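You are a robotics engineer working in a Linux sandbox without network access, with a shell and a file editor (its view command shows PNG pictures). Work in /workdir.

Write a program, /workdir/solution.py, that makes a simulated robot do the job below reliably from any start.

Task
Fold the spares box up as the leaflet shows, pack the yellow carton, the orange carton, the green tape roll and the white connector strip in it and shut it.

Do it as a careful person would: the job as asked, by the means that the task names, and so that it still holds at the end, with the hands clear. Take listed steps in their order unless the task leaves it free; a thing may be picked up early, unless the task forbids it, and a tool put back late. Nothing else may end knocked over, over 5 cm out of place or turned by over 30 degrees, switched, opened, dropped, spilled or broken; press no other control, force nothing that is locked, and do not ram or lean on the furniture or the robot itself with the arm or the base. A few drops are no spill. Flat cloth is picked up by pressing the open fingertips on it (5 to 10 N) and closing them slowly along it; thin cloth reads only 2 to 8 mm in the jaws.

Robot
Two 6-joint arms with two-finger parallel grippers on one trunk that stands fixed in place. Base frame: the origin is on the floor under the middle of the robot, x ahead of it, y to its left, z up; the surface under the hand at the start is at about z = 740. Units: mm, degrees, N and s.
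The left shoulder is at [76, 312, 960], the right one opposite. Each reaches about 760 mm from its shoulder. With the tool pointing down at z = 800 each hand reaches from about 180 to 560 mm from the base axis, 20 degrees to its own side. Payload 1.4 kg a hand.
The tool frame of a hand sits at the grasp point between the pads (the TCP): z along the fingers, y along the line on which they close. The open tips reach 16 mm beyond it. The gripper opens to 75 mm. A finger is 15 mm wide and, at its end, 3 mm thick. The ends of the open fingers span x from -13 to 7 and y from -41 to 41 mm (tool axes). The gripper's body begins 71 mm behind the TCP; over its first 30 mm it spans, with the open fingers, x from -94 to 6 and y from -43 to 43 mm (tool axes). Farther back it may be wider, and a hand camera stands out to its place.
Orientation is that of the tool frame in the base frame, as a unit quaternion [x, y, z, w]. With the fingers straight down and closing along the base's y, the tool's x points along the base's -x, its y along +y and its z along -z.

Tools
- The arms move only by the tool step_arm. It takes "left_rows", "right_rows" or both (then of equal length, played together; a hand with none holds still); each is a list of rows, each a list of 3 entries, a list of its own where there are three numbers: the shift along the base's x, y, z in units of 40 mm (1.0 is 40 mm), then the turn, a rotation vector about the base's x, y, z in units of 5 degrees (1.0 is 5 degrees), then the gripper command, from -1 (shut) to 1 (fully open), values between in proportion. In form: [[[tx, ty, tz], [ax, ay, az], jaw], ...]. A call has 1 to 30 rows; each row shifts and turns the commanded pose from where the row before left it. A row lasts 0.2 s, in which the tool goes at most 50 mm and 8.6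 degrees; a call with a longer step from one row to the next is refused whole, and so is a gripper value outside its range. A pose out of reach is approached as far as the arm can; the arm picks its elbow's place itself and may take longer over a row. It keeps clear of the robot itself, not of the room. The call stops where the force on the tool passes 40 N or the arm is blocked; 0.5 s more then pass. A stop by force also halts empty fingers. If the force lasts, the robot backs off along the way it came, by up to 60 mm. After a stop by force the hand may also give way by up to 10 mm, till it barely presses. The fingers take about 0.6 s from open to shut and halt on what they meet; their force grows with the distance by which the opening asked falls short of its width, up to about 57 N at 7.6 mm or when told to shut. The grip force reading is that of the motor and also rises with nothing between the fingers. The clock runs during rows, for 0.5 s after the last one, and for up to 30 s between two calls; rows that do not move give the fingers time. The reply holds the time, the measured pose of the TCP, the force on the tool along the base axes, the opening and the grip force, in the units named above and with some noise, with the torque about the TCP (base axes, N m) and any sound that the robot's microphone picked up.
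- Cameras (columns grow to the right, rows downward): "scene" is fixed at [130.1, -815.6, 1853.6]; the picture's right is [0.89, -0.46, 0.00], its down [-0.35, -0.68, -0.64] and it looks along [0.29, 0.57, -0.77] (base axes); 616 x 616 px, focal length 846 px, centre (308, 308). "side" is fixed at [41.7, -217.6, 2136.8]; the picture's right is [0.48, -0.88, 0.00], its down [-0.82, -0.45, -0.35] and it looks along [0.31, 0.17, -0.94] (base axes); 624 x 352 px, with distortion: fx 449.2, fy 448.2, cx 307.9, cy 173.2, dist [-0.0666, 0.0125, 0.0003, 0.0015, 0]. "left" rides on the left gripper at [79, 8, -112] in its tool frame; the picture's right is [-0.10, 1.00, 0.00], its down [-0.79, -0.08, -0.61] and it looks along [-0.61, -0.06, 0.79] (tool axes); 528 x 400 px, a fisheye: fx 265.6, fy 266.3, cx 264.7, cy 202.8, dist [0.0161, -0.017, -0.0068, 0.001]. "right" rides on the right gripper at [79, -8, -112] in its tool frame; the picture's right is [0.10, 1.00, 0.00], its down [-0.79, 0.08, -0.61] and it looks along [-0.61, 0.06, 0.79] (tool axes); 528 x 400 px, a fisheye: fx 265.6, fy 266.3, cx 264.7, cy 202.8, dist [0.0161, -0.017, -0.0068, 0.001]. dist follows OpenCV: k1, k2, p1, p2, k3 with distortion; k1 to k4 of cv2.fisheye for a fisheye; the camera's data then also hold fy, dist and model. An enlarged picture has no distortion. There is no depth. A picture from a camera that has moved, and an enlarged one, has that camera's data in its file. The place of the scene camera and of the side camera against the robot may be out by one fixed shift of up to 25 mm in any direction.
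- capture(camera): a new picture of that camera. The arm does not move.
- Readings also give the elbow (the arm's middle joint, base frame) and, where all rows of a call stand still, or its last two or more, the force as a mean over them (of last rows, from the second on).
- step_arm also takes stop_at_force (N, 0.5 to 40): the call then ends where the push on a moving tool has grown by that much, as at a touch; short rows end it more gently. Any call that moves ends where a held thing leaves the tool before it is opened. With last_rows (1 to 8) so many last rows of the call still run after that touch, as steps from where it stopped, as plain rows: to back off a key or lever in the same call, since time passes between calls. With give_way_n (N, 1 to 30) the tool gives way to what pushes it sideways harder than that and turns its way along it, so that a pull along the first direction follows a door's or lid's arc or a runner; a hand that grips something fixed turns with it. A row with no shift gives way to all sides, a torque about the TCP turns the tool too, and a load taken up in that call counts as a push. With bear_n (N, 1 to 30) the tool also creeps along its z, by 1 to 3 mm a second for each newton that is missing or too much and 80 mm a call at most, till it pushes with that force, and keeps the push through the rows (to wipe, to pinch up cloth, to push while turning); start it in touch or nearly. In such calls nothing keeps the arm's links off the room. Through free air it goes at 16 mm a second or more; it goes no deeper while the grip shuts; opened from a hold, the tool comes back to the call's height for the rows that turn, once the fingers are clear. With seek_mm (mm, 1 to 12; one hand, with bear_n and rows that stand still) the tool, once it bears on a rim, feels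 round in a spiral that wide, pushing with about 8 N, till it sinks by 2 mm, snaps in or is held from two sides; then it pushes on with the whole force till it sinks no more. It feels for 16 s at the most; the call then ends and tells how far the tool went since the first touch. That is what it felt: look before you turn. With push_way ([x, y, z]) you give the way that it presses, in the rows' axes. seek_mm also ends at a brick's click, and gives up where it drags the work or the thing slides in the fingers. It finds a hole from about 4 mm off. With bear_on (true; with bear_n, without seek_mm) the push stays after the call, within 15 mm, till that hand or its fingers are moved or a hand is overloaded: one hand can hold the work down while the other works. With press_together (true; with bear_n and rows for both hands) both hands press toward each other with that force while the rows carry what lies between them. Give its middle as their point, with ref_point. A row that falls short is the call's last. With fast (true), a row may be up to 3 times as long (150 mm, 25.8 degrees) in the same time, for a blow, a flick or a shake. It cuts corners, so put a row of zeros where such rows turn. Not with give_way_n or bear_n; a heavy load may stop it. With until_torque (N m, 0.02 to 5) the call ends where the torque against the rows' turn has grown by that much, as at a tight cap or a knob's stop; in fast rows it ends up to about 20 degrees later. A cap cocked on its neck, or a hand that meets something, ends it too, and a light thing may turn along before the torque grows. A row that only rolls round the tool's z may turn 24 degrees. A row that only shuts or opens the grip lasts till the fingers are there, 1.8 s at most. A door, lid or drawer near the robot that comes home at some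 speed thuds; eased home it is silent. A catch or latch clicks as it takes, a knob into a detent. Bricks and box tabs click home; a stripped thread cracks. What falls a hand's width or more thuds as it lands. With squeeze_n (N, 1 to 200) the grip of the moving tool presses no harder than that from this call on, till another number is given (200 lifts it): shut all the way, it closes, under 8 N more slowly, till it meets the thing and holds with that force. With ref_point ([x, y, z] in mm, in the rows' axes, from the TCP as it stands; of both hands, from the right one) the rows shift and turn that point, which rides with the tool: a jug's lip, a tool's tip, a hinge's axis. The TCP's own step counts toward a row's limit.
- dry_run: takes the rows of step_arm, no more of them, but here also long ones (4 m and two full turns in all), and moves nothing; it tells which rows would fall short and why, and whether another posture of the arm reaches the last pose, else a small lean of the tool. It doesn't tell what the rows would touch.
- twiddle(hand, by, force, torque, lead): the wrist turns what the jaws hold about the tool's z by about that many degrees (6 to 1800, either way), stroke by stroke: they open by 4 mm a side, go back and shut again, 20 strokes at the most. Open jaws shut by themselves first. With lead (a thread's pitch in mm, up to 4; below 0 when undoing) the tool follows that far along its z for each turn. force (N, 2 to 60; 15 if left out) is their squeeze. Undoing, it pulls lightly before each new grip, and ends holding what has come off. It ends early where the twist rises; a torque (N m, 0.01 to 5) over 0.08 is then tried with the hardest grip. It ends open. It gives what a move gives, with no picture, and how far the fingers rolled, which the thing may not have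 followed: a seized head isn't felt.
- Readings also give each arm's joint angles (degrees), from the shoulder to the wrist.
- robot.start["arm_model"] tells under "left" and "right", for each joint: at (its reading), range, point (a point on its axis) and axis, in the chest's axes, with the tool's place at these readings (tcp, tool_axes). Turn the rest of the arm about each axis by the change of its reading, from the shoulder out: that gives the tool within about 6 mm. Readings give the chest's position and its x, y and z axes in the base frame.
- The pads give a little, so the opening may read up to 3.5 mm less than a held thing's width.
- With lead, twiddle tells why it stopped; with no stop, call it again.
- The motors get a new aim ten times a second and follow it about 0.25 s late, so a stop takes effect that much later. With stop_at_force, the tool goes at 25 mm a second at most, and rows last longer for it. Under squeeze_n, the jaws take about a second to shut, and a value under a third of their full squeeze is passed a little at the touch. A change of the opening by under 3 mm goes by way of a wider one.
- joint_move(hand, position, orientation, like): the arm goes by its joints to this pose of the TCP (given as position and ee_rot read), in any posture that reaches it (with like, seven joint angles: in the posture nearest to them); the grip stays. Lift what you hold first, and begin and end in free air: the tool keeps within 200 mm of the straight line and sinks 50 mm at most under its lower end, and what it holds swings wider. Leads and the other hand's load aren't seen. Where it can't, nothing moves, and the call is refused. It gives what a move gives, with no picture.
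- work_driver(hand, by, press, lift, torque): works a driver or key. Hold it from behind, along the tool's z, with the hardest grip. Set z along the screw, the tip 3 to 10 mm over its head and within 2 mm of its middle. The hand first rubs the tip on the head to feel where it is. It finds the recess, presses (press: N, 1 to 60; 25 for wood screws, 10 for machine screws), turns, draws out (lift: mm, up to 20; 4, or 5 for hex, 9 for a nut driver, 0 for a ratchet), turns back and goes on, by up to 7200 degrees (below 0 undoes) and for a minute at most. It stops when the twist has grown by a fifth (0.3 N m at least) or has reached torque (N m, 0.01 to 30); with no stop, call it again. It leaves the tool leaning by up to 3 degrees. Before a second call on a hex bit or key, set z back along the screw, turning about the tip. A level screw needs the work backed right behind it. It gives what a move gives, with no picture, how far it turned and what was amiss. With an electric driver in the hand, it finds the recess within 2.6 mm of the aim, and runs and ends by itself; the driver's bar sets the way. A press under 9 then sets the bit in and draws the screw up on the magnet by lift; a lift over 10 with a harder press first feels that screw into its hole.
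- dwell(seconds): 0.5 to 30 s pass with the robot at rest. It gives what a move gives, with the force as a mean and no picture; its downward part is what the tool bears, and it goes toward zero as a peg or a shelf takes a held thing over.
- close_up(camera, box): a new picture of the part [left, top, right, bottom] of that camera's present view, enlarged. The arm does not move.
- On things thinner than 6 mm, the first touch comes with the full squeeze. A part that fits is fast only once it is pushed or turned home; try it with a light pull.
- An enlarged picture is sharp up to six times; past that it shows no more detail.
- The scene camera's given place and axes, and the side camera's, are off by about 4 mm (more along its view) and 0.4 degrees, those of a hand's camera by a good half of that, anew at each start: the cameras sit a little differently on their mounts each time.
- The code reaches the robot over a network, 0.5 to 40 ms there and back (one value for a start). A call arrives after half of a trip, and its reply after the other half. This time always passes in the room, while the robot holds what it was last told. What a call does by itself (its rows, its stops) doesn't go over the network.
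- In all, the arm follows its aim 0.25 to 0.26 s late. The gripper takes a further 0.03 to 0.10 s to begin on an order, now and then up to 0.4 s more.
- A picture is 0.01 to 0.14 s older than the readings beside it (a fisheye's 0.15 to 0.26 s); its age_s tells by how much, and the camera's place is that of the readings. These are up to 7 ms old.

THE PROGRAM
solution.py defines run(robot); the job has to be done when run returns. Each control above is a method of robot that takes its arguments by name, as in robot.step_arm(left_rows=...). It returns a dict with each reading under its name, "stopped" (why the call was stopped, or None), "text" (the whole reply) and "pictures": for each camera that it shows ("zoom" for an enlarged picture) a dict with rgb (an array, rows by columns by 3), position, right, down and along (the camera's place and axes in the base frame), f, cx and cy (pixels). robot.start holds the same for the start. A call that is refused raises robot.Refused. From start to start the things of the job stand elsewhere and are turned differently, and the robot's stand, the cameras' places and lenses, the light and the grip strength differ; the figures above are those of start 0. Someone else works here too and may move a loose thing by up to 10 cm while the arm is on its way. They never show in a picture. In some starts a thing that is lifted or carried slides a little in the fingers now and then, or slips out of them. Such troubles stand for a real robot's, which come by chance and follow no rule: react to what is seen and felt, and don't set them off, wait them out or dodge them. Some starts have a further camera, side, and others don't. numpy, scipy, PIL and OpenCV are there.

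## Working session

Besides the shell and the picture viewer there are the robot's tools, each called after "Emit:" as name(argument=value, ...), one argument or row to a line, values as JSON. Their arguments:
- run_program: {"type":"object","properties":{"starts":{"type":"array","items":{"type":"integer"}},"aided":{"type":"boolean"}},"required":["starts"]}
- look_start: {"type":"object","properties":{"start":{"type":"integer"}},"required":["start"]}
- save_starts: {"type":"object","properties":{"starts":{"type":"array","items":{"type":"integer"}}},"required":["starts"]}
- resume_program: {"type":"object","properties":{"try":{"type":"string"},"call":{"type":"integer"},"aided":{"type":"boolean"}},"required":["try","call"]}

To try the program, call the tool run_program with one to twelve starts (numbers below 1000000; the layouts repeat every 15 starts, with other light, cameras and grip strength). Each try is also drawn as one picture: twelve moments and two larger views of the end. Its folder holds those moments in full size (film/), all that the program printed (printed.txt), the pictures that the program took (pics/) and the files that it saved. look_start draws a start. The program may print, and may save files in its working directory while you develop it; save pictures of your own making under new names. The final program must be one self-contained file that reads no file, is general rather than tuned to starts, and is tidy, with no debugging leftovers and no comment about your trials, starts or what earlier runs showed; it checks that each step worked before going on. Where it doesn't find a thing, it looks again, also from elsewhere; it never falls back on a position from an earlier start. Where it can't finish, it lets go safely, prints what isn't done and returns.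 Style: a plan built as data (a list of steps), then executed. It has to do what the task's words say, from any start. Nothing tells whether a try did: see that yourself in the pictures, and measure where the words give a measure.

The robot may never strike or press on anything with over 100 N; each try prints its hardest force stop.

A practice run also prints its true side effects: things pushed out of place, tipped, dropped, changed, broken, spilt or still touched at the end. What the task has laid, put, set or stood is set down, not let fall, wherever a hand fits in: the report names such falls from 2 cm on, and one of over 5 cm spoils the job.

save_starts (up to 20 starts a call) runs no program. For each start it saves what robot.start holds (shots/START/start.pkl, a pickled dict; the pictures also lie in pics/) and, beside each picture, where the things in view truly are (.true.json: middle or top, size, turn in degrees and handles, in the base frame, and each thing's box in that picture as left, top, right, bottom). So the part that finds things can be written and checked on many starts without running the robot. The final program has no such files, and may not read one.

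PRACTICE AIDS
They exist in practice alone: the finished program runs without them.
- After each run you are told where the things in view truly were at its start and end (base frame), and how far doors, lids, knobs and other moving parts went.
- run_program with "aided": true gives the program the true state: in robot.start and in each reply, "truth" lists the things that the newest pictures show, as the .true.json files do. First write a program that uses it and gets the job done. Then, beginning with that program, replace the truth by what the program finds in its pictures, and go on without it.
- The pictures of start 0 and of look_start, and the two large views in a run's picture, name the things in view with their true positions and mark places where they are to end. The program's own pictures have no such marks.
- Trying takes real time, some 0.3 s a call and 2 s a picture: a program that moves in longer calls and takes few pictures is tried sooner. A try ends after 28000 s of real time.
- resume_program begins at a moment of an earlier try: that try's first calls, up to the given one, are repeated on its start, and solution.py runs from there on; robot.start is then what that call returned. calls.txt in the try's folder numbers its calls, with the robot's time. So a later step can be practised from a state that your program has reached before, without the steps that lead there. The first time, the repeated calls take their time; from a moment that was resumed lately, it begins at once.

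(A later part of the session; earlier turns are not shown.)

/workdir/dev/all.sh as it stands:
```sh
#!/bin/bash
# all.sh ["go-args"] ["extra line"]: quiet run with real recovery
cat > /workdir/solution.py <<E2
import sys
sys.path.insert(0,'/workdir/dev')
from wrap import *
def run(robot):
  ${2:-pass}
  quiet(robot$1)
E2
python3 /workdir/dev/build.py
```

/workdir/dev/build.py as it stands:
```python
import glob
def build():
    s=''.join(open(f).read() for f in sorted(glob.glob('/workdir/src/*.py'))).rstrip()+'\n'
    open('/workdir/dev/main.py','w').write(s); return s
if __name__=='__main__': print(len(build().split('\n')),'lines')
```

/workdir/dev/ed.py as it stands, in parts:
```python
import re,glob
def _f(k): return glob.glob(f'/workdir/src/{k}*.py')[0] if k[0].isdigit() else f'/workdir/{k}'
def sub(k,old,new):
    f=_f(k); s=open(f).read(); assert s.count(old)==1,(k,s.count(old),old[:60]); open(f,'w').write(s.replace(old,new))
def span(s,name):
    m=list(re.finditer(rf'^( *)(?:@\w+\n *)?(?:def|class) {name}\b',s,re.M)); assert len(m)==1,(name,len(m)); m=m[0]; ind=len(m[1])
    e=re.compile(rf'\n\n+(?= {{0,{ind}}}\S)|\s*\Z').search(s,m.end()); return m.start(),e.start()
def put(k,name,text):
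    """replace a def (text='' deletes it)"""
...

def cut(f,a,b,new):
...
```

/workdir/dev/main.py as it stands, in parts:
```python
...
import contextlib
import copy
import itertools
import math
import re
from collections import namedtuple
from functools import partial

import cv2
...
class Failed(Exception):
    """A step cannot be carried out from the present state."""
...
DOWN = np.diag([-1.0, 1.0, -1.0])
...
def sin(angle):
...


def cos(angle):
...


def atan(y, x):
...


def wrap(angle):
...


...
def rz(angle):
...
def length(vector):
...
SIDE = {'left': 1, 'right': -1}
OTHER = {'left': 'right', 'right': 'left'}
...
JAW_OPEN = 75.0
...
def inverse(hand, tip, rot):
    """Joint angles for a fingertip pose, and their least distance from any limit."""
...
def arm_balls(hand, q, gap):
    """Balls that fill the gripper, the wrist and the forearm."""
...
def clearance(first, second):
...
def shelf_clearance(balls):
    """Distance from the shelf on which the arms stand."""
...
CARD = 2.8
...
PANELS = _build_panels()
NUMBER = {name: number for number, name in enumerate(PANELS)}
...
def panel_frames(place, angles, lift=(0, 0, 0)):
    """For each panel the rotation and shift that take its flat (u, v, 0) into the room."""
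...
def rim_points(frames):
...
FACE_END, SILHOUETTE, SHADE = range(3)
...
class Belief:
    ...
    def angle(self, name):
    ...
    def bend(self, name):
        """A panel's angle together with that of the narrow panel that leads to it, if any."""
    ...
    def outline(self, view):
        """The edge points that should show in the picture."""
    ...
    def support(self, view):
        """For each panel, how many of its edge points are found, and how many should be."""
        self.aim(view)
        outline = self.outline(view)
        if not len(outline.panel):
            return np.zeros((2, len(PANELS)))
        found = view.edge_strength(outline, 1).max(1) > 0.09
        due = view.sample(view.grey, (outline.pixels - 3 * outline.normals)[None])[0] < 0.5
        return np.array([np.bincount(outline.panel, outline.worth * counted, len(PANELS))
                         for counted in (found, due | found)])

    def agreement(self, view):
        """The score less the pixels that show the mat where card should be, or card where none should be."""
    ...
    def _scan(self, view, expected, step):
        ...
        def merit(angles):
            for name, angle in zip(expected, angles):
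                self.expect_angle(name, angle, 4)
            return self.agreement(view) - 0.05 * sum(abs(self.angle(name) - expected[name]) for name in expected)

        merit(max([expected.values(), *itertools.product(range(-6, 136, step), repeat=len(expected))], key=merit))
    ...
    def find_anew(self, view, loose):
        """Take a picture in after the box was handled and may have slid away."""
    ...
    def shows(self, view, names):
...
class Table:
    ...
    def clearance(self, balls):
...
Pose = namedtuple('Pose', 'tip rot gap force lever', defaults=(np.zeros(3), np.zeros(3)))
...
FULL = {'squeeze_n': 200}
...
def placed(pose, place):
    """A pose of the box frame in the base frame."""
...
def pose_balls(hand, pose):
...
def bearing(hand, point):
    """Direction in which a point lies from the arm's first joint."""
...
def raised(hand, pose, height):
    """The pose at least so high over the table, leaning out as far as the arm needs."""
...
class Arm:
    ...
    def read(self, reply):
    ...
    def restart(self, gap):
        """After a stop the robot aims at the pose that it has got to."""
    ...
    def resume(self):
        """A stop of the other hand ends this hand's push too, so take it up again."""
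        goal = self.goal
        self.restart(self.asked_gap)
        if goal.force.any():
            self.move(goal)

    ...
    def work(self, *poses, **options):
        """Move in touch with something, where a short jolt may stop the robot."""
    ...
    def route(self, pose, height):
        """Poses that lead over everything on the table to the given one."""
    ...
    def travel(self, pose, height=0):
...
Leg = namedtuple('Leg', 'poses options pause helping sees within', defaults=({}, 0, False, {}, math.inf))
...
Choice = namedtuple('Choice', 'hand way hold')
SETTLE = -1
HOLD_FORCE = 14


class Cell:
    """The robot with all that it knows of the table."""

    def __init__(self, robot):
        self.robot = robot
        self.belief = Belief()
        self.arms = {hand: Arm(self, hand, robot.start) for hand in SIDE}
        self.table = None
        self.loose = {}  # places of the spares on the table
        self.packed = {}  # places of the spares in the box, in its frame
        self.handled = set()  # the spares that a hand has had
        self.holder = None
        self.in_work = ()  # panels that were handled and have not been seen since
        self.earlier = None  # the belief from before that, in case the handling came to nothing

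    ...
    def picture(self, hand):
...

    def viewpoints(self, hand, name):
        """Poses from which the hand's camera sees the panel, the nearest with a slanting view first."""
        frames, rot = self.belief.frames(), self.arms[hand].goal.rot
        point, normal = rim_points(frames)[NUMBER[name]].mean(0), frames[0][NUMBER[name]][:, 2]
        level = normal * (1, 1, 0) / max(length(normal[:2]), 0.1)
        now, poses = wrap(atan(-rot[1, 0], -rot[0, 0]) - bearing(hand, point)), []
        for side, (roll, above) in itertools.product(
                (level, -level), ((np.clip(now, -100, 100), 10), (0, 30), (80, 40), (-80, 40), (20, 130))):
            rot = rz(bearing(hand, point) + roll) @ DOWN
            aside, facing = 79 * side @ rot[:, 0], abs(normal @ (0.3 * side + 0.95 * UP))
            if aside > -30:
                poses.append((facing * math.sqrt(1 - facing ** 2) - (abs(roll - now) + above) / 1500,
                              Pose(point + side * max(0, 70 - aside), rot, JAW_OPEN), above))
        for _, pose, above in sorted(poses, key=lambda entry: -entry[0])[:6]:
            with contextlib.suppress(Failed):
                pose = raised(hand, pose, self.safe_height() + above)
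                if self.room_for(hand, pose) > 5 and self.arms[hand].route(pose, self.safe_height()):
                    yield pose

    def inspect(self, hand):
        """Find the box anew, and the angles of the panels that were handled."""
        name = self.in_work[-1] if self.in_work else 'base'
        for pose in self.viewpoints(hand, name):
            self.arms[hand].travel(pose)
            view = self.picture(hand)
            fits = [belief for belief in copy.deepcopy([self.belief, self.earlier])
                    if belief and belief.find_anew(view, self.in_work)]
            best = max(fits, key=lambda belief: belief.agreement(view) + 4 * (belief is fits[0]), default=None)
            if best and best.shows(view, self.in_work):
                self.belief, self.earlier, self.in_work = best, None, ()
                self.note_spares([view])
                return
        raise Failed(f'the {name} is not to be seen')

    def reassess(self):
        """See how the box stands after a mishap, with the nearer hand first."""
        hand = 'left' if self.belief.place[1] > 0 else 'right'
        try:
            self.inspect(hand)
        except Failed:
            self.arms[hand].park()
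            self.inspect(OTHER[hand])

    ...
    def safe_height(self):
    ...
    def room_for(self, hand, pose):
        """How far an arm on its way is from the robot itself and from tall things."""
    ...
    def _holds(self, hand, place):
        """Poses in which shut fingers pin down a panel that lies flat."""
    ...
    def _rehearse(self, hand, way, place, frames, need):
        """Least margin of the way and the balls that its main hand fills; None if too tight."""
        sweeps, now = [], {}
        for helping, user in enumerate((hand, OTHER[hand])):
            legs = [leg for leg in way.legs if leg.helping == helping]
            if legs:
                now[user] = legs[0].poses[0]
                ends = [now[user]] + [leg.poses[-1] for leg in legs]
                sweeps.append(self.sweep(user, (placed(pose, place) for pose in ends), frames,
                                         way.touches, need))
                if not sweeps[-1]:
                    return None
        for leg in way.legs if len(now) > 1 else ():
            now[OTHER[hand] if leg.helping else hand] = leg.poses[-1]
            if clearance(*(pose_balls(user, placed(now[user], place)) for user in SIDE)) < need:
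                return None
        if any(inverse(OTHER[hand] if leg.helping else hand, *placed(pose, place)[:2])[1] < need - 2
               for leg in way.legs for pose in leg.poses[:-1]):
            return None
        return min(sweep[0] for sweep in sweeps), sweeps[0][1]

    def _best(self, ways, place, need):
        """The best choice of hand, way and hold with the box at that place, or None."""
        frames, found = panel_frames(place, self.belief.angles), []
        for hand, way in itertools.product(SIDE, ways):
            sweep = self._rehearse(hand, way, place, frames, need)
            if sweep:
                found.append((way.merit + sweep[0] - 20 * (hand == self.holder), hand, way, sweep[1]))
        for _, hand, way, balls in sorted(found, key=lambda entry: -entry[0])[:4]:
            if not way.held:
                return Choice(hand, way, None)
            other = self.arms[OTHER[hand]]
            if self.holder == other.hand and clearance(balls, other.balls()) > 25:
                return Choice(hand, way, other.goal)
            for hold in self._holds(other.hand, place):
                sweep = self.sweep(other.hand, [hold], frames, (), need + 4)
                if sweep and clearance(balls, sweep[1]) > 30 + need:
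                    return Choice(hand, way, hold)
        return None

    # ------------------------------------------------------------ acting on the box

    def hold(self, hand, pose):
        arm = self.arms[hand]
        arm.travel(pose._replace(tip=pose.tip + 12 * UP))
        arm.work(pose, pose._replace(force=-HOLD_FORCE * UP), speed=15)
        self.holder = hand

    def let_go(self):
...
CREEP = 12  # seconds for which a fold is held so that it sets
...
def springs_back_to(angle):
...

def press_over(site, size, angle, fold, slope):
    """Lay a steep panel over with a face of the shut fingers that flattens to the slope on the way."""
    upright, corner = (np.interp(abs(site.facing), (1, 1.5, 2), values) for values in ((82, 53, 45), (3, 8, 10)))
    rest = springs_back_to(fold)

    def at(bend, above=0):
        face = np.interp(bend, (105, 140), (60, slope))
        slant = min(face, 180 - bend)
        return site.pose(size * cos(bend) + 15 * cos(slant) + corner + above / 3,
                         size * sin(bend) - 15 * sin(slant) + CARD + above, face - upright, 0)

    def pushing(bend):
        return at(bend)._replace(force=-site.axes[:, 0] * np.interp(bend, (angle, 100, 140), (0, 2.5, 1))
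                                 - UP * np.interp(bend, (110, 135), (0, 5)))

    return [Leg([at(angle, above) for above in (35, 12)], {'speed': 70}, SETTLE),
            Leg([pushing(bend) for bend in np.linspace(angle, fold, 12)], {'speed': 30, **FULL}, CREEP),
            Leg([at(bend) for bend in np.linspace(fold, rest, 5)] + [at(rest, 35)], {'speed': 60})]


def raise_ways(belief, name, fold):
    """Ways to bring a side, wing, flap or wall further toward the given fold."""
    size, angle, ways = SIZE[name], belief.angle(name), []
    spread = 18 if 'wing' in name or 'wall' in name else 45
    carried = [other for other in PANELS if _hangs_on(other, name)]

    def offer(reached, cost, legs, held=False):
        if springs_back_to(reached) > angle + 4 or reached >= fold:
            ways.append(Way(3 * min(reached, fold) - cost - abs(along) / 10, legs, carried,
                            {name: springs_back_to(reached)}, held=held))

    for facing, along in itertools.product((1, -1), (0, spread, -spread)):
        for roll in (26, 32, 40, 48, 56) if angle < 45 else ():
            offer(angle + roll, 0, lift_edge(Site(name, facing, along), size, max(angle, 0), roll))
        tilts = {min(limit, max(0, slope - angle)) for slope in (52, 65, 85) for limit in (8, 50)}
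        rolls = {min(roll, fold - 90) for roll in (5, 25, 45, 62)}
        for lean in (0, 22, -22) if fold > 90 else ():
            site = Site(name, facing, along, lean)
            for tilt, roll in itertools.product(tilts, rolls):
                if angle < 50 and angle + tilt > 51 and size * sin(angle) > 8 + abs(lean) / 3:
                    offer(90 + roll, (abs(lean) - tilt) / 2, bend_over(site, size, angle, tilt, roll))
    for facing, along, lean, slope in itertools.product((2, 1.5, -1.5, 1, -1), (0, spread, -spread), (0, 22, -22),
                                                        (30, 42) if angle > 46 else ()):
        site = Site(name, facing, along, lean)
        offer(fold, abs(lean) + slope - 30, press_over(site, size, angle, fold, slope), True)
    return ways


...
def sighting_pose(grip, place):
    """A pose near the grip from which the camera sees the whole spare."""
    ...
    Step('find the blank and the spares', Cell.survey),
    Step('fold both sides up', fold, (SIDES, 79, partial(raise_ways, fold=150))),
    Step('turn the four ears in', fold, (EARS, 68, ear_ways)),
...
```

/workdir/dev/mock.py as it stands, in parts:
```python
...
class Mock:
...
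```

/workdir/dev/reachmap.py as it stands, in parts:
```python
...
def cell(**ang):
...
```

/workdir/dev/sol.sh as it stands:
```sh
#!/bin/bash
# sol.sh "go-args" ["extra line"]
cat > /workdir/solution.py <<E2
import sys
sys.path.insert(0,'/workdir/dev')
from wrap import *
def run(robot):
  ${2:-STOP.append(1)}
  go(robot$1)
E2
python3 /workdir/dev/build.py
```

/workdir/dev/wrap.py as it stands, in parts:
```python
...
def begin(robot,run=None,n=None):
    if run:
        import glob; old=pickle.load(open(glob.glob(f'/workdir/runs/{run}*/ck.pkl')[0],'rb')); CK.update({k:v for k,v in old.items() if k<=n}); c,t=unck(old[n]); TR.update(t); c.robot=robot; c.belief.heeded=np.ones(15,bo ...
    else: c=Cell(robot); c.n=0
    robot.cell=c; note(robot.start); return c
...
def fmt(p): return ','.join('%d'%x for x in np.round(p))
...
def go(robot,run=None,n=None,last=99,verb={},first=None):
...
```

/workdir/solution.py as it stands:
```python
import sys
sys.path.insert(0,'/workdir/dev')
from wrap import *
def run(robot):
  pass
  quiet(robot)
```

View /workdir/dev/a.png

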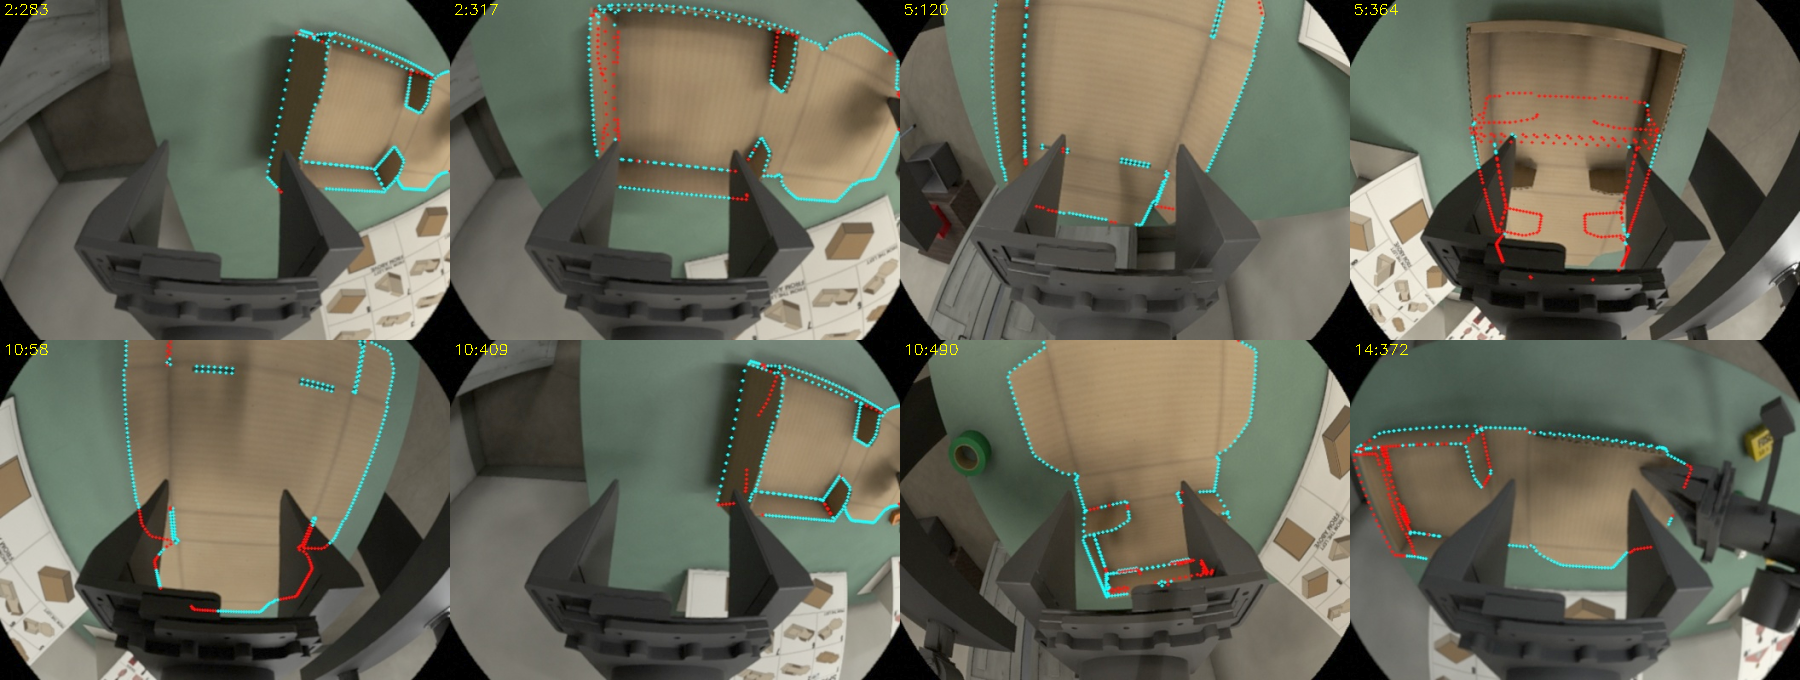

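```bash
cd /workdir/dev; python3 - <<'EOF'
from ed import *
sub('40',"""            return self.agreement(view) - 0.05 * sum(abs(self.angle(name) - expected[name]) for name in expected)
""","""            return self.agreement(view) - sum((abs(self.angle(name) - expected[name]) / 8) ** 1.5
                                              for name in expected)
""")
sub('40',"""        return np.array([np.bincount(outline.panel, outline.worth * counted, len(PANELS))
                         for counted in (found, due | found)])""","""        due = np.maximum(found, due * np.where(outline.kind == SHADE, 0.4, 1))
        return np.array([np.bincount(outline.panel, outline.worth * counted, len(PANELS))
                         for counted in (found, due)])""")
cut('60','    def viewpoints','    def reassess','''    def viewpoints(self, hand, name):
        """Poses from which the hand's camera tells the panel's angle, the nearest first."""
        frames, rot = self.belief.frames(), self.arms[hand].goal.rot
        point, normal = rim_points(frames)[NUMBER[name]].mean(0), frames[0][NUMBER[name]][:, 2]
        inward = normal * (1, 1, 0) / max(length(normal[:2]), 0.1)
        offset = np.interp(atan(length(normal[:2]), normal[2]), (35, 75, 99, 100, 125), (-70, 70, 90, -70, 0))
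        now = np.clip(wrap(atan(-rot[1, 0], -rot[0, 0]) - bearing(hand, point)), -100, 100)
        rolls = sorted((0, 45, -45, 90, -90), key=lambda roll: abs(abs(roll - now) - 50))
        for roll, above in zip((now, *rolls, 20), (10, 30, 30, 50, 50, 70, 130)):
            rot = rz(bearing(hand, point) + roll) @ DOWN
            shift = inward * (offset - 79 * inward @ rot[:, 0])
            with contextlib.suppress(Failed):
                pose = raised(hand, Pose(point + shift * (above < 100), rot, JAW_OPEN), self.safe_height() + above)
                if ((pose.tip - point) @ rot[:, 0] > -40 and self.room_for(hand, pose) > 5
                        and self.arms[hand].route(pose, self.safe_height())):
                    yield pose

    def _sighted(self, hand):
        """The belief that agrees best with a clear picture of the panels in work."""
        name = self.in_work[-1] if self.in_work else 'base'
        for pose in self.viewpoints(hand, name):
            self.arms[hand].travel(pose)
            view = self.picture(hand)
            rivals = copy.deepcopy([self.belief, self.earlier])
            best = max((belief for belief in rivals if belief and belief.find_anew(view, self.in_work)),
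                       key=lambda belief: belief.agreement(view) + 10 * (belief is rivals[0]), default=None)
            if best and best.shows(view, self.in_work):
                return best
        raise Failed(f'the {name} is not to be seen')

    def inspect(self, hand):
        """Find the box anew with the panels that were handled, and look again after a surprise."""
        for _ in range(2):
            self.belief, self.earlier = self._sighted(hand), self.belief
            if abs(self.belief.angles - self.earlier.angles).max() < 16:
                break
        self.earlier, self.in_work = None, ()

''')
cut('60','    def _best','    # ------------------------------------------------------------ acting','''    def can_leave(self, hand, pose):
        with contextlib.suppress(Failed):
            return self.room_for_arm(hand, raised(hand, pose, self.safe_height())) > 0
        return False

    def _best(self, ways, place, need):
        """The best choice of hand, way and hold with the box at that place, or None."""
        frames, found = panel_frames(place, self.belief.angles), []

        @functools.cache
        def holds(hand):
            sweeps = ((pose, self.sweep(hand, [pose], frames, (), need + 4)) for pose in self._holds(hand, place))
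            return [(pose, sweep[1]) for pose, sweep in sweeps if sweep]

        for hand, way in itertools.product(SIDE, ways):
            sweep = self._rehearse(hand, way, place, frames, need)
            if sweep:
                cost = 20 * (hand == self.holder) + 12 * self.letdowns[manner(hand, way)]
                found.append((way.merit + sweep[0] - cost, hand, way, sweep[1]))
        for _, hand, way, balls in sorted(found, key=lambda entry: -entry[0]):
            other = self.arms[OTHER[hand]]
            if not way.held:
                return Choice(hand, way, None)
            if self.holder == other.hand and clearance(balls, other.balls()) > 25:
                return Choice(hand, way, other.goal)
            for hold, filled in holds(other.hand):
                if clearance(balls, filled) > 30 + need:
                    return Choice(hand, way, hold)
        return None

''')
sub('60',"""            return self.room_for_arm(hand, raised(hand, pose, self.safe_height())) > 0
""","""            return self.table.clearance(pose_balls(hand, raised(hand, pose, self.safe_height() + 10))) > 0
""")
sub('60',"""                if not sweeps[-1]:
""","""                if not sweeps[-1] or not self.can_leave(user, placed(now[user], place)):
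""")
sub('60',"""HOLD_FORCE = 14
""","""HOLD_FORCE = 14


def manner(hand, way):
    \"\"\"What ways have in common that go about the same fold in much the same posture.\"\"\"
    return hand, *way.folds, len(way.legs), *np.rint(1.5 * way.legs[0].poses[0].rot[:2, 0])
""")
sub('60',"""        self.holder = None
        self.in_work""","""        self.holder = None
        self.letdowns = Counter()  # how often each manner fell short
        self.in_work""")
sub('60',"""        self.inspect(hand)
        return True
""","""        self.letdowns[manner(hand, way)] += 1
        expected = {name: self.belief.bend(name) for name in way.folds}
        self.inspect(hand)
        self.letdowns[manner(hand, way)] -= all(self.belief.bend(name) > expected[name] - 12 for name in expected)
        return True
""")
sub('10',"import copy\n","import copy\nimport functools\n")
sub('10',"from collections import namedtuple\nfrom functools import partial\n","from collections import Counter, namedtuple\n")
s=open('/workdir/src/80_steps.py').read(); open('/workdir/src/80_steps.py','w').write(s.replace(' partial(',' functools.partial('))
sub('75',"""            if sweep:
                yield min""","""            if sweep and cell.can_leave(hand, sighting_pose(grip, place)):
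                yield min""")
sub('50',"""        self.restart(self.asked_gap)
        loose = self.goal._replace(gap=min(self.gap + 20, JAW_OPEN))
""","""        loose = self.pose()._replace(gap=min(self.gap + 20, JAW_OPEN))
""")
cut('70','def press_over','def raise_ways','''def press_over(site, size, angle, fold, slope):
    """Lay a steep panel over with a face of the shut fingers that flattens to the slope on the way.

    At first the face slides up along the panel's edge, so that friction helps to raise it.
    """
    upright, corner = (np.interp(abs(site.facing), (1, 1.5, 2), values) for values in ((82, 53, 45), (3, 8, 10)))
    rest = springs_back_to(fold) + 12

    def at(bend, beside=0, above=0):
        face = np.interp(bend, (105, 140), (60, slope))
        slant, reach = min(face, 180 - bend), np.interp(bend, (50, 100), (27, 15))
        return site.pose(size * cos(bend) + reach * cos(slant) + corner + beside,
                         size * sin(bend) - reach * sin(slant) + CARD + above, face - upright, 0)

    def pushing(bend):
        way = site.axes @ [-sin(min(bend, 147)), 0, cos(min(bend, 147))]
        return at(bend)._replace(force=way * np.interp(bend, (min(angle, 85), 100, 130), (0, 3.5, 6)))

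    return [Leg([at(angle, 8, above) for above in (45, 12)], {'speed': 70}, SETTLE),
            Leg([at(angle, 8)] + [pushing(bend) for bend in np.linspace(angle, fold, 12)],
                {'speed': 30, **FULL}, CREEP),
            Leg([at(*values) for values in np.linspace((fold, 0, 0), (rest, 0, 8), 5)] + [at(rest, 5, 40)],
                {'speed': 60})]


''')
sub('dev/wrap.py',"c.earlier=getattr(c,'earlier',None);","c.earlier=getattr(c,'earlier',None); c.letdowns=getattr(c,'letdowns',Counter()); c.handled=getattr(c,'handled',set(c.packed));")
EOF
grep -n partial *.py | grep -v main.py | cut -c1-100; ./sol.sh ",'108_start10',239,last=1"; python3 - <<'EOF'
import sys; sys.argv=['x']
import mock; from mock import *
mock.ST=10
_f=Cell.follow
def f(s,h,legs,place):
    for leg in legs:
        p=placed(leg.poses[-1],place); q,m=inverse(h,p.tip,p.rot); b=arm_balls(h,q,p.gap); k=np.argsort(b[:,0]-b[:,3])[:2]; print('\n',fmt(q),fmt(p.tip),'shelf %d'%shelf_clearance(b),b[k].round().tolist(),k,end='')
    raise StopIteration
Cell.follow=f
go(Mock(10),'108_start10',239)
EOF
```

```text
2008 lines
[r ls m356] 
 48,9,159,-11,113,-47 289,-193,770 shelf 12 [[102.0, -253.0, 1220.0, 40.0], [116.0, -237.0, 1175.0, 40.0]] [52 51]
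 44,12,156,-13,111,-51 311,-193,768 shelf 30 [[115.0, -247.0, 1218.0, 40.0], [130.0, -232.0, 1172.0, 40.0]] [52 51]
 23,46,92,65,81,-70 340,-192,769 shelf 166 [[252.0, -218.0, 1145.0, 40.0], [290.0, -201.0, 1116.0, 40.0]] [52 51]
 36,7,139,21,98,-55 311,-193,801 shelf 71 [[103.0, -268.0, 1222.0, 40.0], [133.0, -246.0, 1187.0, 40.0]] [52 51]
```

```bash
cd /workdir/dev; rm -f /tmp/mock/s*.pkl; export OMP_NUM_THREADS=1 OPENBLAS_NUM_THREADS=1; time python3 mock.py p5 2>&1 | tail -3 | cut -c1-1500; ./all.sh
```

```text
L5 469,-289,-7 |0 5s| [r ls m96] [r ls m363] [r ls m450 held] [r slide 449,-289,-7 m20] [r rs m168] [r rs m260] [r rs m450 held] |1 2s| [r lfe m-41 held] [r lbe m-41 held] [r rfe m-46 held] [r slide 429,-289,-7 m20] [r rbe m-51 held] |2 1s| [r iw m118] |3 0s| [r fw m50 held] |4 0s| [r iw m55 held] |5 0s| [r fw m0 held] |6 0s| [r llw m94] [r llw m361] [r llw m478 held] [r slide 429,-319,0 m20] [r rlw m166] [r rlw m258] [r rlw m456 held] |7 2s| [r lf m164] [l lf m324] |8 0s| [r pick green t210 l0 s0] -> box -42,-30,210 [l pick yello t0 l0 s0] -> table 350,70,0 [r pick yello t0 l12 s0] -> box 42,-30,0 [l pick white t0 l30 s0] -> table 350,70,0 [r pick white t0 l12 s0] -> box -42,44,0 [l pick orang t270 l30 s0] -> table 350,70,0 [r pick orang t0 l24 s0] -> box 42,44,0 |9 2s| [r slide 369,-169,-7 m20] [l bw m45] |10 23s| [l bw m27] |11 0s| |12 0s| END
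2008 lines
real	0m37.148s
user	0m36.433s
sys	0m0.799s
```

Emit:
run_program(
  starts=[2,5,10,14],
  aided=true,
)

```text
start 2: the program ran to its end; ended at 1739 s after 708 calls; force stops 1, the hardest at 40 N; side effects: none; picture: runs/109_start2/film.png
truly, at the start (base frame, mm): spares box middle [483.0, -224.0, 741.0], turned -3.0 degrees; yellow carton middle [523.0, 201.0, 749.0], turned 176.0 degrees; spares box inside top [483.0, -223.0, 743.0], turned -3.0 degrees; orange carton middle [554.0, 128.0, 749.0], turned 44.0 degrees; green tape roll middle [410.0, 133.0, 749.0], turned 123.0 degrees; white connector strip middle [742.0, 197.0, 748.0], turned 1.0 degrees; spares box left back ear middle [377.0, -114.0, 741.0], turned to 0.0 degrees (shut 90.0, open 0.0); brass thumb nut middle [355.0, 465.0, 747.0], turned -90.0 degrees; ring burr middle [355.0, 540.0, 752.0], turned -90.0 degrees; spares box left side middle [372.0, -219.0, 741.0], turned to 0.0 degrees (shut 90.0, open 0.0); rusty burr middle [355.0, 375.0, 755.0], turned -90.0 degrees; spares box left lid wing middle [392.0, -10.0, 741.0], turned to 0.0 degrees (shut 90.0, open 0.0); spares box back wall middle [488.0, -119.0, 741.0], turned to -0.0 degrees (shut 90.0, open 0.0); coffee grinder middle [495.0, 465.0, 808.0], turned -90.0 degrees; new burr middle [400.0, 305.0, 755.0], turned -90.0 degrees; spares box lid middle [492.0, -18.0, 741.0], turned to 0.0 degrees (shut 90.0, open 0.0)
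truly, at the end (base frame, mm): spares box middle [371.0, -159.0, 741.0], turned 1.0 degrees; yellow carton middle [412.0, -189.0, 752.0], turned 2.0 degrees; spares box inside top [371.0, -157.0, 743.0], turned 1.0 degrees; orange carton middle [354.0, -116.0, 752.0], turned 4.0 degrees; green tape roll middle [329.0, -183.0, 752.0], turned 69.0 degrees; white connector strip middle [392.0, -137.0, 751.0], turned -150.0 degrees; spares box wall top middle [373.0, -238.0, 790.0], turned to 88.1 degrees (shut 90.0, open 0.0); spares box left front ear middle [316.0, -239.0, 766.0], turned to 89.6 degrees (shut 90.0, open 0.0); rusty burr middle [355.0, 375.0, 755.0], turned -90.0 degrees; spares box front wall middle [373.0, -241.0, 766.0], turned to 89.4 degrees (shut 90.0, open 0.0); spares box inner wall middle [373.0, -234.0, 766.0], turned to 91.1 degrees (shut 90.0, open 0.0); spares box lid flap middle [373.0, -229.0, 766.0], turned to 85.9 degrees (shut 90.0, open 0.0); new burr middle [400.0, 305.0, 755.0], turned -90.0 degrees; spares box right front ear middle [431.0, -236.0, 766.0], turned to 89.6 degrees (shut 90.0, open 0.0); brass thumb nut middle [355.0, 465.0, 747.0], turned -90.0 degrees; spares box lid middle [371.0, -152.0, 788.0], turned to 93.7 degrees (shut 90.0, open 0.0)
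truly, parts that move: spares box left back ear turns from 90 (shut) to 0 (open) degrees: 0 at the start, -8.3 to 140.5 on the way, 89.4 at the end; spares box left side turns from 90 (shut) to 0 (open) degrees: 0 at the start, 0 to 140.1 on the way, 89.4 at the end; spares box left lid wing turns from 90 (shut) to 0 (open) degrees: 0 at the start, 0 to 172 on the way, 99.8 at the end; spares box back wall turns from 90 (shut) to 0 (open) degrees: -0 at the start, -2 to 91.3 on the way, 87.6 at the end; spares box lid turns from 90 (shut) to 0 (open) degrees: 0 at the start, -0.1 to 93.7 on the way, 93.7 at the end; spares box left front ear turns from 90 (shut) to 0 (open) degrees: -0 at the start, -8.1 to 139.2 on the way, 89.6 at the end; spares box wall top turns from 90 (shut) to 0 (open) degrees: -0 at the start, -0.3 to 94.8 on the way, 88.1 at the end; spares box front wall turns from 90 (shut) to 0 (open) degrees: -0 at the start, -0.2 to 90.6 on the way, 89.4 at the end
['CK 708 step 12']
FAILED at 647 the card does not give way

start 5: the program ran to its end; ended at 2394 s after 949 calls; force stops 0; side effects: none; picture: runs/109_start5/film.png
truly, at the start (base frame, mm): spares box middle [470.0, -282.0, 741.0], turned -6.0 degrees; yellow carton middle [394.0, 245.0, 749.0], turned -91.0 degrees; spares box inside top [471.0, -280.0, 743.0], turned -6.0 degrees; orange carton middle [607.0, 140.0, 749.0], turned 73.0 degrees; green tape roll middle [311.0, 117.0, 749.0], turned -114.0 degrees; white connector strip middle [508.0, 228.0, 748.0], turned 36.0 degrees; spares box left back ear middle [372.0, -165.0, 741.0], turned to 0.0 degrees (shut 90.0, open 0.0); spares box left side middle [360.0, -270.0, 741.0], turned to 0.0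 degrees (shut 90.0, open 0.0); spares box left lid wing middle [393.0, -63.0, 741.0], turned to 0.0 degrees (shut 90.0, open 0.0); spares box back wall middle [482.0, -177.0, 741.0], turned to -0.0 degrees (shut 90.0, open 0.0); rusty burr middle [355.0, 425.0, 755.0], turned -90.0 degrees; brass thumb nut middle [355.0, 515.0, 747.0], turned -90.0 degrees; spares box lid middle [493.0, -77.0, 741.0], turned to 0.0 degrees (shut 90.0, open 0.0); spares box left front ear middle [349.0, -377.0, 741.0], turned to -0.0 degrees (shut 90.0, open 0.0); ring burr middle [355.0, 590.0, 752.0], turned -90.0 degrees; new burr middle [400.0, 355.0, 755.0], turned -90.0 degrees
truly, at the end (base frame, mm): spares box middle [363.0, -137.0, 741.0], turned 4.0 degrees; yellow carton middle [396.0, -94.0, 752.0], turned -177.0 degrees; spares box inside top [363.0, -135.0, 743.0], turned 4.0 degrees; orange carton middle [399.0, -96.0, 771.0], turned 3.0 degrees; green tape roll middle [316.0, -94.0, 752.0], turned 63.0 degrees; white connector strip middle [329.0, -171.0, 751.0], turned 4.0 degrees; spares box wall top middle [368.0, -215.0, 790.0], turned to 88.6 degrees (shut 90.0, open 0.0); spares box left front ear middle [311.0, -218.0, 766.0], turned to 89.6 degrees (shut 90.0, open 0.0); rusty burr middle [355.0, 425.0, 755.0], turned -90.0 degrees; new burr middle [400.0, 355.0, 755.0], turned -90.0 degrees; spares box front wall middle [369.0, -218.0, 766.0], turned to 89.5 degrees (shut 90.0, open 0.0); spares box inner wall middle [368.0, -212.0, 766.0], turned to 91.9 degrees (shut 90.0, open 0.0); spares box lid flap middle [368.0, -207.0, 767.0], turned to 84.6 degrees (shut 90.0, open 0.0); spares box right front ear middle [426.0, -211.0, 766.0], turned to 89.6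 degrees (shut 90.0, open 0.0); spares box left lid wing middle [286.0, -137.0, 770.0], turned to 103.2 degrees (shut 90.0, open 0.0); spares box left side middle [277.0, -142.0, 766.0], turned to 89.4 degrees (shut 90.0, open 0.0)
truly, parts that move: spares box left back ear turns from 90 (shut) to 0 (open) degrees: 0 at the start, -4.8 to 140 on the way, 89.4 at the end; spares box left side turns from 90 (shut) to 0 (open) degrees: 0 at the start, 0 to 137.8 on the way, 89.4 at the end; spares box left lid wing turns from 90 (shut) to 0 (open) degrees: 0 at the start, 0 to 172 on the way, 103.2 at the end; spares box back wall turns from 90 (shut) to 0 (open) degrees: -0 at the start, -4.9 to 90.5 on the way, 87.6 at the end; spares box lid turns from 90 (shut) to 0 (open) degrees: 0 at the start, -0.3 to 93.6 on the way, 93.6 at the end; spares box left front ear turns from 90 (shut) to 0 (open) degrees: -0 at the start, -4.7 to 139.3 on the way, 89.6 at the end; spares box front wall turns from 90 (shut) to 0 (open) degrees: -0 at the start, -0.3 to 90.5 on the way, 89.5 at the end; spares box wall top turns from 90 (shut) to 0 (open) degrees: -0 at the start, -0.6 to 95.3 on the way, 88.6 at the end
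['CK 949 step 12']
FAILED at 449 the left lid wing does not stay folded
FAILED at 623 the right lid wing does not stay folded

start 10: the program ran to its end; ended at 1635 s after 681 calls; force stops 0; side effects: none; picture: runs/109_start10/film.png
truly, at the start (base frame, mm): spares box middle [406.0, -265.0, 741.0], turned -2.0 degrees; yellow carton middle [363.0, 164.0, 749.0], turned -159.0 degrees; spares box inside top [406.0, -264.0, 743.0], turned -2.0 degrees; orange carton middle [494.0, 104.0, 749.0], turned -81.0 degrees; green tape roll middle [266.0, -46.0, 749.0], turned -94.0 degrees; white connector strip middle [290.0, 187.0, 748.0], turned -113.0 degrees; coffee grinder middle [445.0, 465.0, 808.0], turned -90.0 degrees; ring burr middle [305.0, 540.0, 752.0], turned -90.0 degrees; brass thumb nut middle [305.0, 465.0, 747.0], turned -90.0 degrees; spares box left back ear middle [299.0, -156.0, 741.0], turned to 0.0 degrees (shut 90.0, open 0.0); rusty burr middle [305.0, 375.0, 755.0], turned -90.0 degrees; hopper lid middle [420.0, 625.0, 754.0], turned -90.0 degrees; spares box left lid wing middle [313.0, -52.0, 741.0], turned to 0.0 degrees (shut 90.0, open 0.0); spares box back wall middle [409.0, -160.0, 741.0], turned to -0.0 degrees (shut 90.0, open 0.0); spares box left side middle [295.0, -261.0, 741.0], turned to 0.0 degrees (shut 90.0, open 0.0); spares box lid middle [413.0, -59.0, 741.0], turned to 0.0 degrees (shut 90.0, open 0.0)
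truly, at the end (base frame, mm): spares box middle [325.0, -181.0, 741.0], turned 3.0 degrees; yellow carton middle [358.0, -214.0, 752.0], turned -178.0 degrees; spares box inside top [325.0, -179.0, 743.0], turned 3.0 degrees; orange carton middle [345.0, -155.0, 752.0], turned 2.0 degrees; green tape roll middle [274.0, -139.0, 752.0], turned 118.0 degrees; white connector strip middle [289.0, -218.0, 751.0], turned -177.0 degrees; spares box wall top middle [329.0, -259.0, 790.0], turned to 79.3 degrees (shut 90.0, open 0.0); rusty burr middle [305.0, 375.0, 755.0], turned -90.0 degrees; new burr middle [350.0, 305.0, 755.0], turned -90.0 degrees; spares box left front ear middle [272.0, -262.0, 766.0], turned to 89.6 degrees (shut 90.0, open 0.0); spares box front wall middle [329.0, -262.0, 766.0], turned to 89.5 degrees (shut 90.0, open 0.0); spares box inner wall middle [329.0, -255.0, 767.0], turned to 99.8 degrees (shut 90.0, open 0.0); spares box lid flap middle [329.0, -251.0, 765.0], turned to 85.3 degrees (shut 90.0, open 0.0); spares box lid middle [325.0, -174.0, 787.0], turned to 94.3 degrees (shut 90.0, open 0.0); brass thumb nut middle [305.0, 465.0, 747.0], turned -90.0 degrees; coffee grinder middle [445.0, 465.0, 808.0], turned -90.0 degrees
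truly, parts that move: spares box left back ear turns from 90 (shut) to 0 (open) degrees: 0 at the start, -16.8 to 140 on the way, 89.4 at the end; spares box left lid wing turns from 90 (shut) to 0 (open) degrees: 0 at the start, 0 to 172 on the way, 101 at the end; spares box back wall turns from 90 (shut) to 0 (open) degrees: -0 at the start, -3.7 to 91.1 on the way, 87.5 at the end; spares box left side turns from 90 (shut) to 0 (open) degrees: 0 at the start, 0 to 143.7 on the way, 89.5 at the end; spares box lid turns from 90 (shut) to 0 (open) degrees: 0 at the start, -0.6 to 94.3 on the way, 94.3 at the end; spares box left front ear turns from 90 (shut) to 0 (open) degrees: -0 at the start, -16.4 to 139.2 on the way, 89.6 at the end; spares box front wall turns from 90 (shut) to 0 (open) degrees: -0 at the start, -0.2 to 90.5 on the way, 89.5 at the end; spares box wall top turns from 90 (shut) to 0 (open) degrees: -0 at the start, -0.7 to 87.6 on the way, 79.3 at the end
['CK 681 step 12']

start 14: the program ran to its end; ended at 1854 s after 765 calls; force stops 1, the hardest at 40 N; side effects: none; picture: runs/109_start14/film.png
truly, at the start (base frame, mm): spares box middle [443.0, -263.0, 741.0], turned -14.0 degrees; yellow carton middle [357.0, 113.0, 749.0], turned 131.0 degrees; spares box inside top [443.0, -261.0, 743.0], turned -14.0 degrees; orange carton middle [723.0, 91.0, 749.0], turned -16.0 degrees; green tape roll middle [465.0, 114.0, 749.0], turned 155.0 degrees; white connector strip middle [542.0, 188.0, 748.0], turned -163.0 degrees; brass thumb nut middle [355.0, 515.0, 747.0], turned -90.0 degrees; spares box left side middle [335.0, -236.0, 741.0], turned to 0.0 degrees (shut 90.0, open 0.0); rusty burr middle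 [355.0, 425.0, 755.0], turned -90.0 degrees; ring burr middle [355.0, 590.0, 752.0], turned -90.0 degrees; coffee grinder middle [495.0, 515.0, 808.0], turned -90.0 degrees; spares box left back ear middle [361.0, -134.0, 741.0], turned to 0.0 degrees (shut 90.0, open 0.0); spares box back wall middle [468.0, -160.0, 741.0], turned to -0.0 degrees (shut 90.0, open 0.0); spares box left front ear middle [309.0, -341.0, 741.0], turned to -0.0 degrees (shut 90.0, open 0.0); spares box front wall middle [417.0, -366.0, 741.0], turned to -0.0 degrees (shut 90.0, open 0.0); new burr middle [400.0, 355.0, 755.0], turned -90.0 degrees
truly, at the end (base frame, mm): spares box middle [377.0, -136.0, 741.0], turned 11.0 degrees; yellow carton middle [353.0, -176.0, 752.0], turned -171.0 degrees; spares box inside top [377.0, -135.0, 743.0], turned 11.0 degrees; orange carton middle [402.0, -90.0, 752.0], turned -170.0 degrees; green tape roll middle [431.0, -150.0, 752.0], turned 112.0 degrees; white connector strip middle [323.0, -102.0, 751.0], turned -170.0 degrees; spares box left front ear middle [335.0, -224.0, 766.0], turned to 89.6 degrees (shut 90.0, open 0.0); spares box wall top middle [392.0, -213.0, 790.0], turned to 80.7 degrees (shut 90.0, open 0.0); rusty burr middle [355.0, 425.0, 755.0], turned -90.0 degrees; new burr middle [400.0, 355.0, 755.0], turned -90.0 degrees; spares box front wall middle [393.0, -217.0, 766.0], turned to 89.5 degrees (shut 90.0, open 0.0); spares box inner wall middle [391.0, -210.0, 767.0], turned to 98.3 degrees (shut 90.0, open 0.0); spares box lid flap middle [366.0, -75.0, 942.0], turned to 27.6 degrees (shut 90.0, open 0.0); spares box left side middle [292.0, -153.0, 766.0], turned to 89.0 degrees (shut 90.0, open 0.0); spares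 box left lid wing middle [287.0, -77.0, 852.0], turned to 103.1 degrees (shut 90.0, open 0.0); brass thumb nut middle [355.0, 515.0, 747.0], turned -90.0 degrees
truly, parts that move: spares box left side turns from 90 (shut) to 0 (open) degrees: 0 at the start, 0 to 141.6 on the way, 89 at the end; spares box left back ear turns from 90 (shut) to 0 (open) degrees: 0 at the start, -11.7 to 140.9 on the way, 86.3 at the end; spares box back wall turns from 90 (shut) to 0 (open) degrees: -0 at the start, -1 to 90.8 on the way, 52.3 at the end; spares box left front ear turns from 90 (shut) to 0 (open) degrees: -0 at the start, -11.5 to 140.3 on the way, 89.6 at the end; spares box front wall turns from 90 (shut) to 0 (open) degrees: -0 at the start, -0.2 to 90.6 on the way, 89.5 at the end; spares box wall top turns from 90 (shut) to 0 (open) degrees: -0 at the start, -0.6 to 88.6 on the way, 80.7 at the end; spares box right side turns from 90 (shut) to 0 (open) degrees: 0 at the start, 0 to 142.2 on the way, 88.9 at the end; spares box inner wall turns from 90 (shut) to 0 (open) degrees: 0 at the start, 0 to 111.2 on the way, 98.3 at the end
['CK 619 step 10']
FAILED at 697 the card does not give way
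FAILED at 728 the card does not give way
FAILED at 760 the card does not give way
UNDONE 11 the card does not give way
```

```bash
cd /workdir/dev && ls; wc -l ../src/*; cat all.sh sol.sh; python3 tr.py 109:14 619 800 | tail -80
```

```text
D.pkl
__pycache__
a.png
all.sh
b.png
build.py
col.py
ed.py
ex.py
exp_fold.py
exp_p1.py
exp_pinch.py
fm.py
g.py
id.py
id2.py
kin.py
kin0.py
main.py
mock.py
mot.py
ov.png
ov.py
p
pics.py
reachmap.py
rect.py
sheet.py
sol.sh
sp.py
st.py
t.py
t2.py
top.py
tr.py
vis.py
vt.py
wrap.py
   81 ../src/10_base.py
   99 ../src/20_arm.py
  123 ../src/30_blank.py
  356 ../src/40_vision.py
  112 ../src/45_table.py
  242 ../src/50_motion.py
  372 ../src/60_cell.py
  390 ../src/70_folds.py
  144 ../src/75_pack.py
   88 ../src/80_steps.py
 2007 total
#!/bin/bash
# all.sh ["go-args"] ["extra line"]: quiet run with real recovery
cat > /workdir/solution.py <<E2
import sys
sys.path.insert(0,'/workdir/dev')
from wrap import *
def run(robot):
  ${2:-pass}
  quiet(robot$1)
E2
python3 /workdir/dev/build.py
#!/bin/bash
# sol.sh "go-args" ["extra line"]
cat > /workdir/solution.py <<E2
import sys
sys.path.insert(0,'/workdir/dev')
from wrap import *
def run(robot):
  ${2:-STOP.append(1)}
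  go(robot$1)
E2
python3 /workdir/dev/build.py
== 109_start14
619 bw=23/19 l=6/12 lf=58/59 CK 619 step 10 
[l bw m27] !(left): theH thing left the tool  674 bw=52/? l=47/52 lf=56/27 [l bw m27] FAILED at 697 the card does not give way 
706 bw=54/? l=44/53 lf=53/28 [l bw m27] FAILED at 728 the card does not give way 
737 bw=64/? l=35/53 lf=49/28 [l bw m27] FAILED at 760 the card does not give way 
UNDONE 11 the card does not give way 
```

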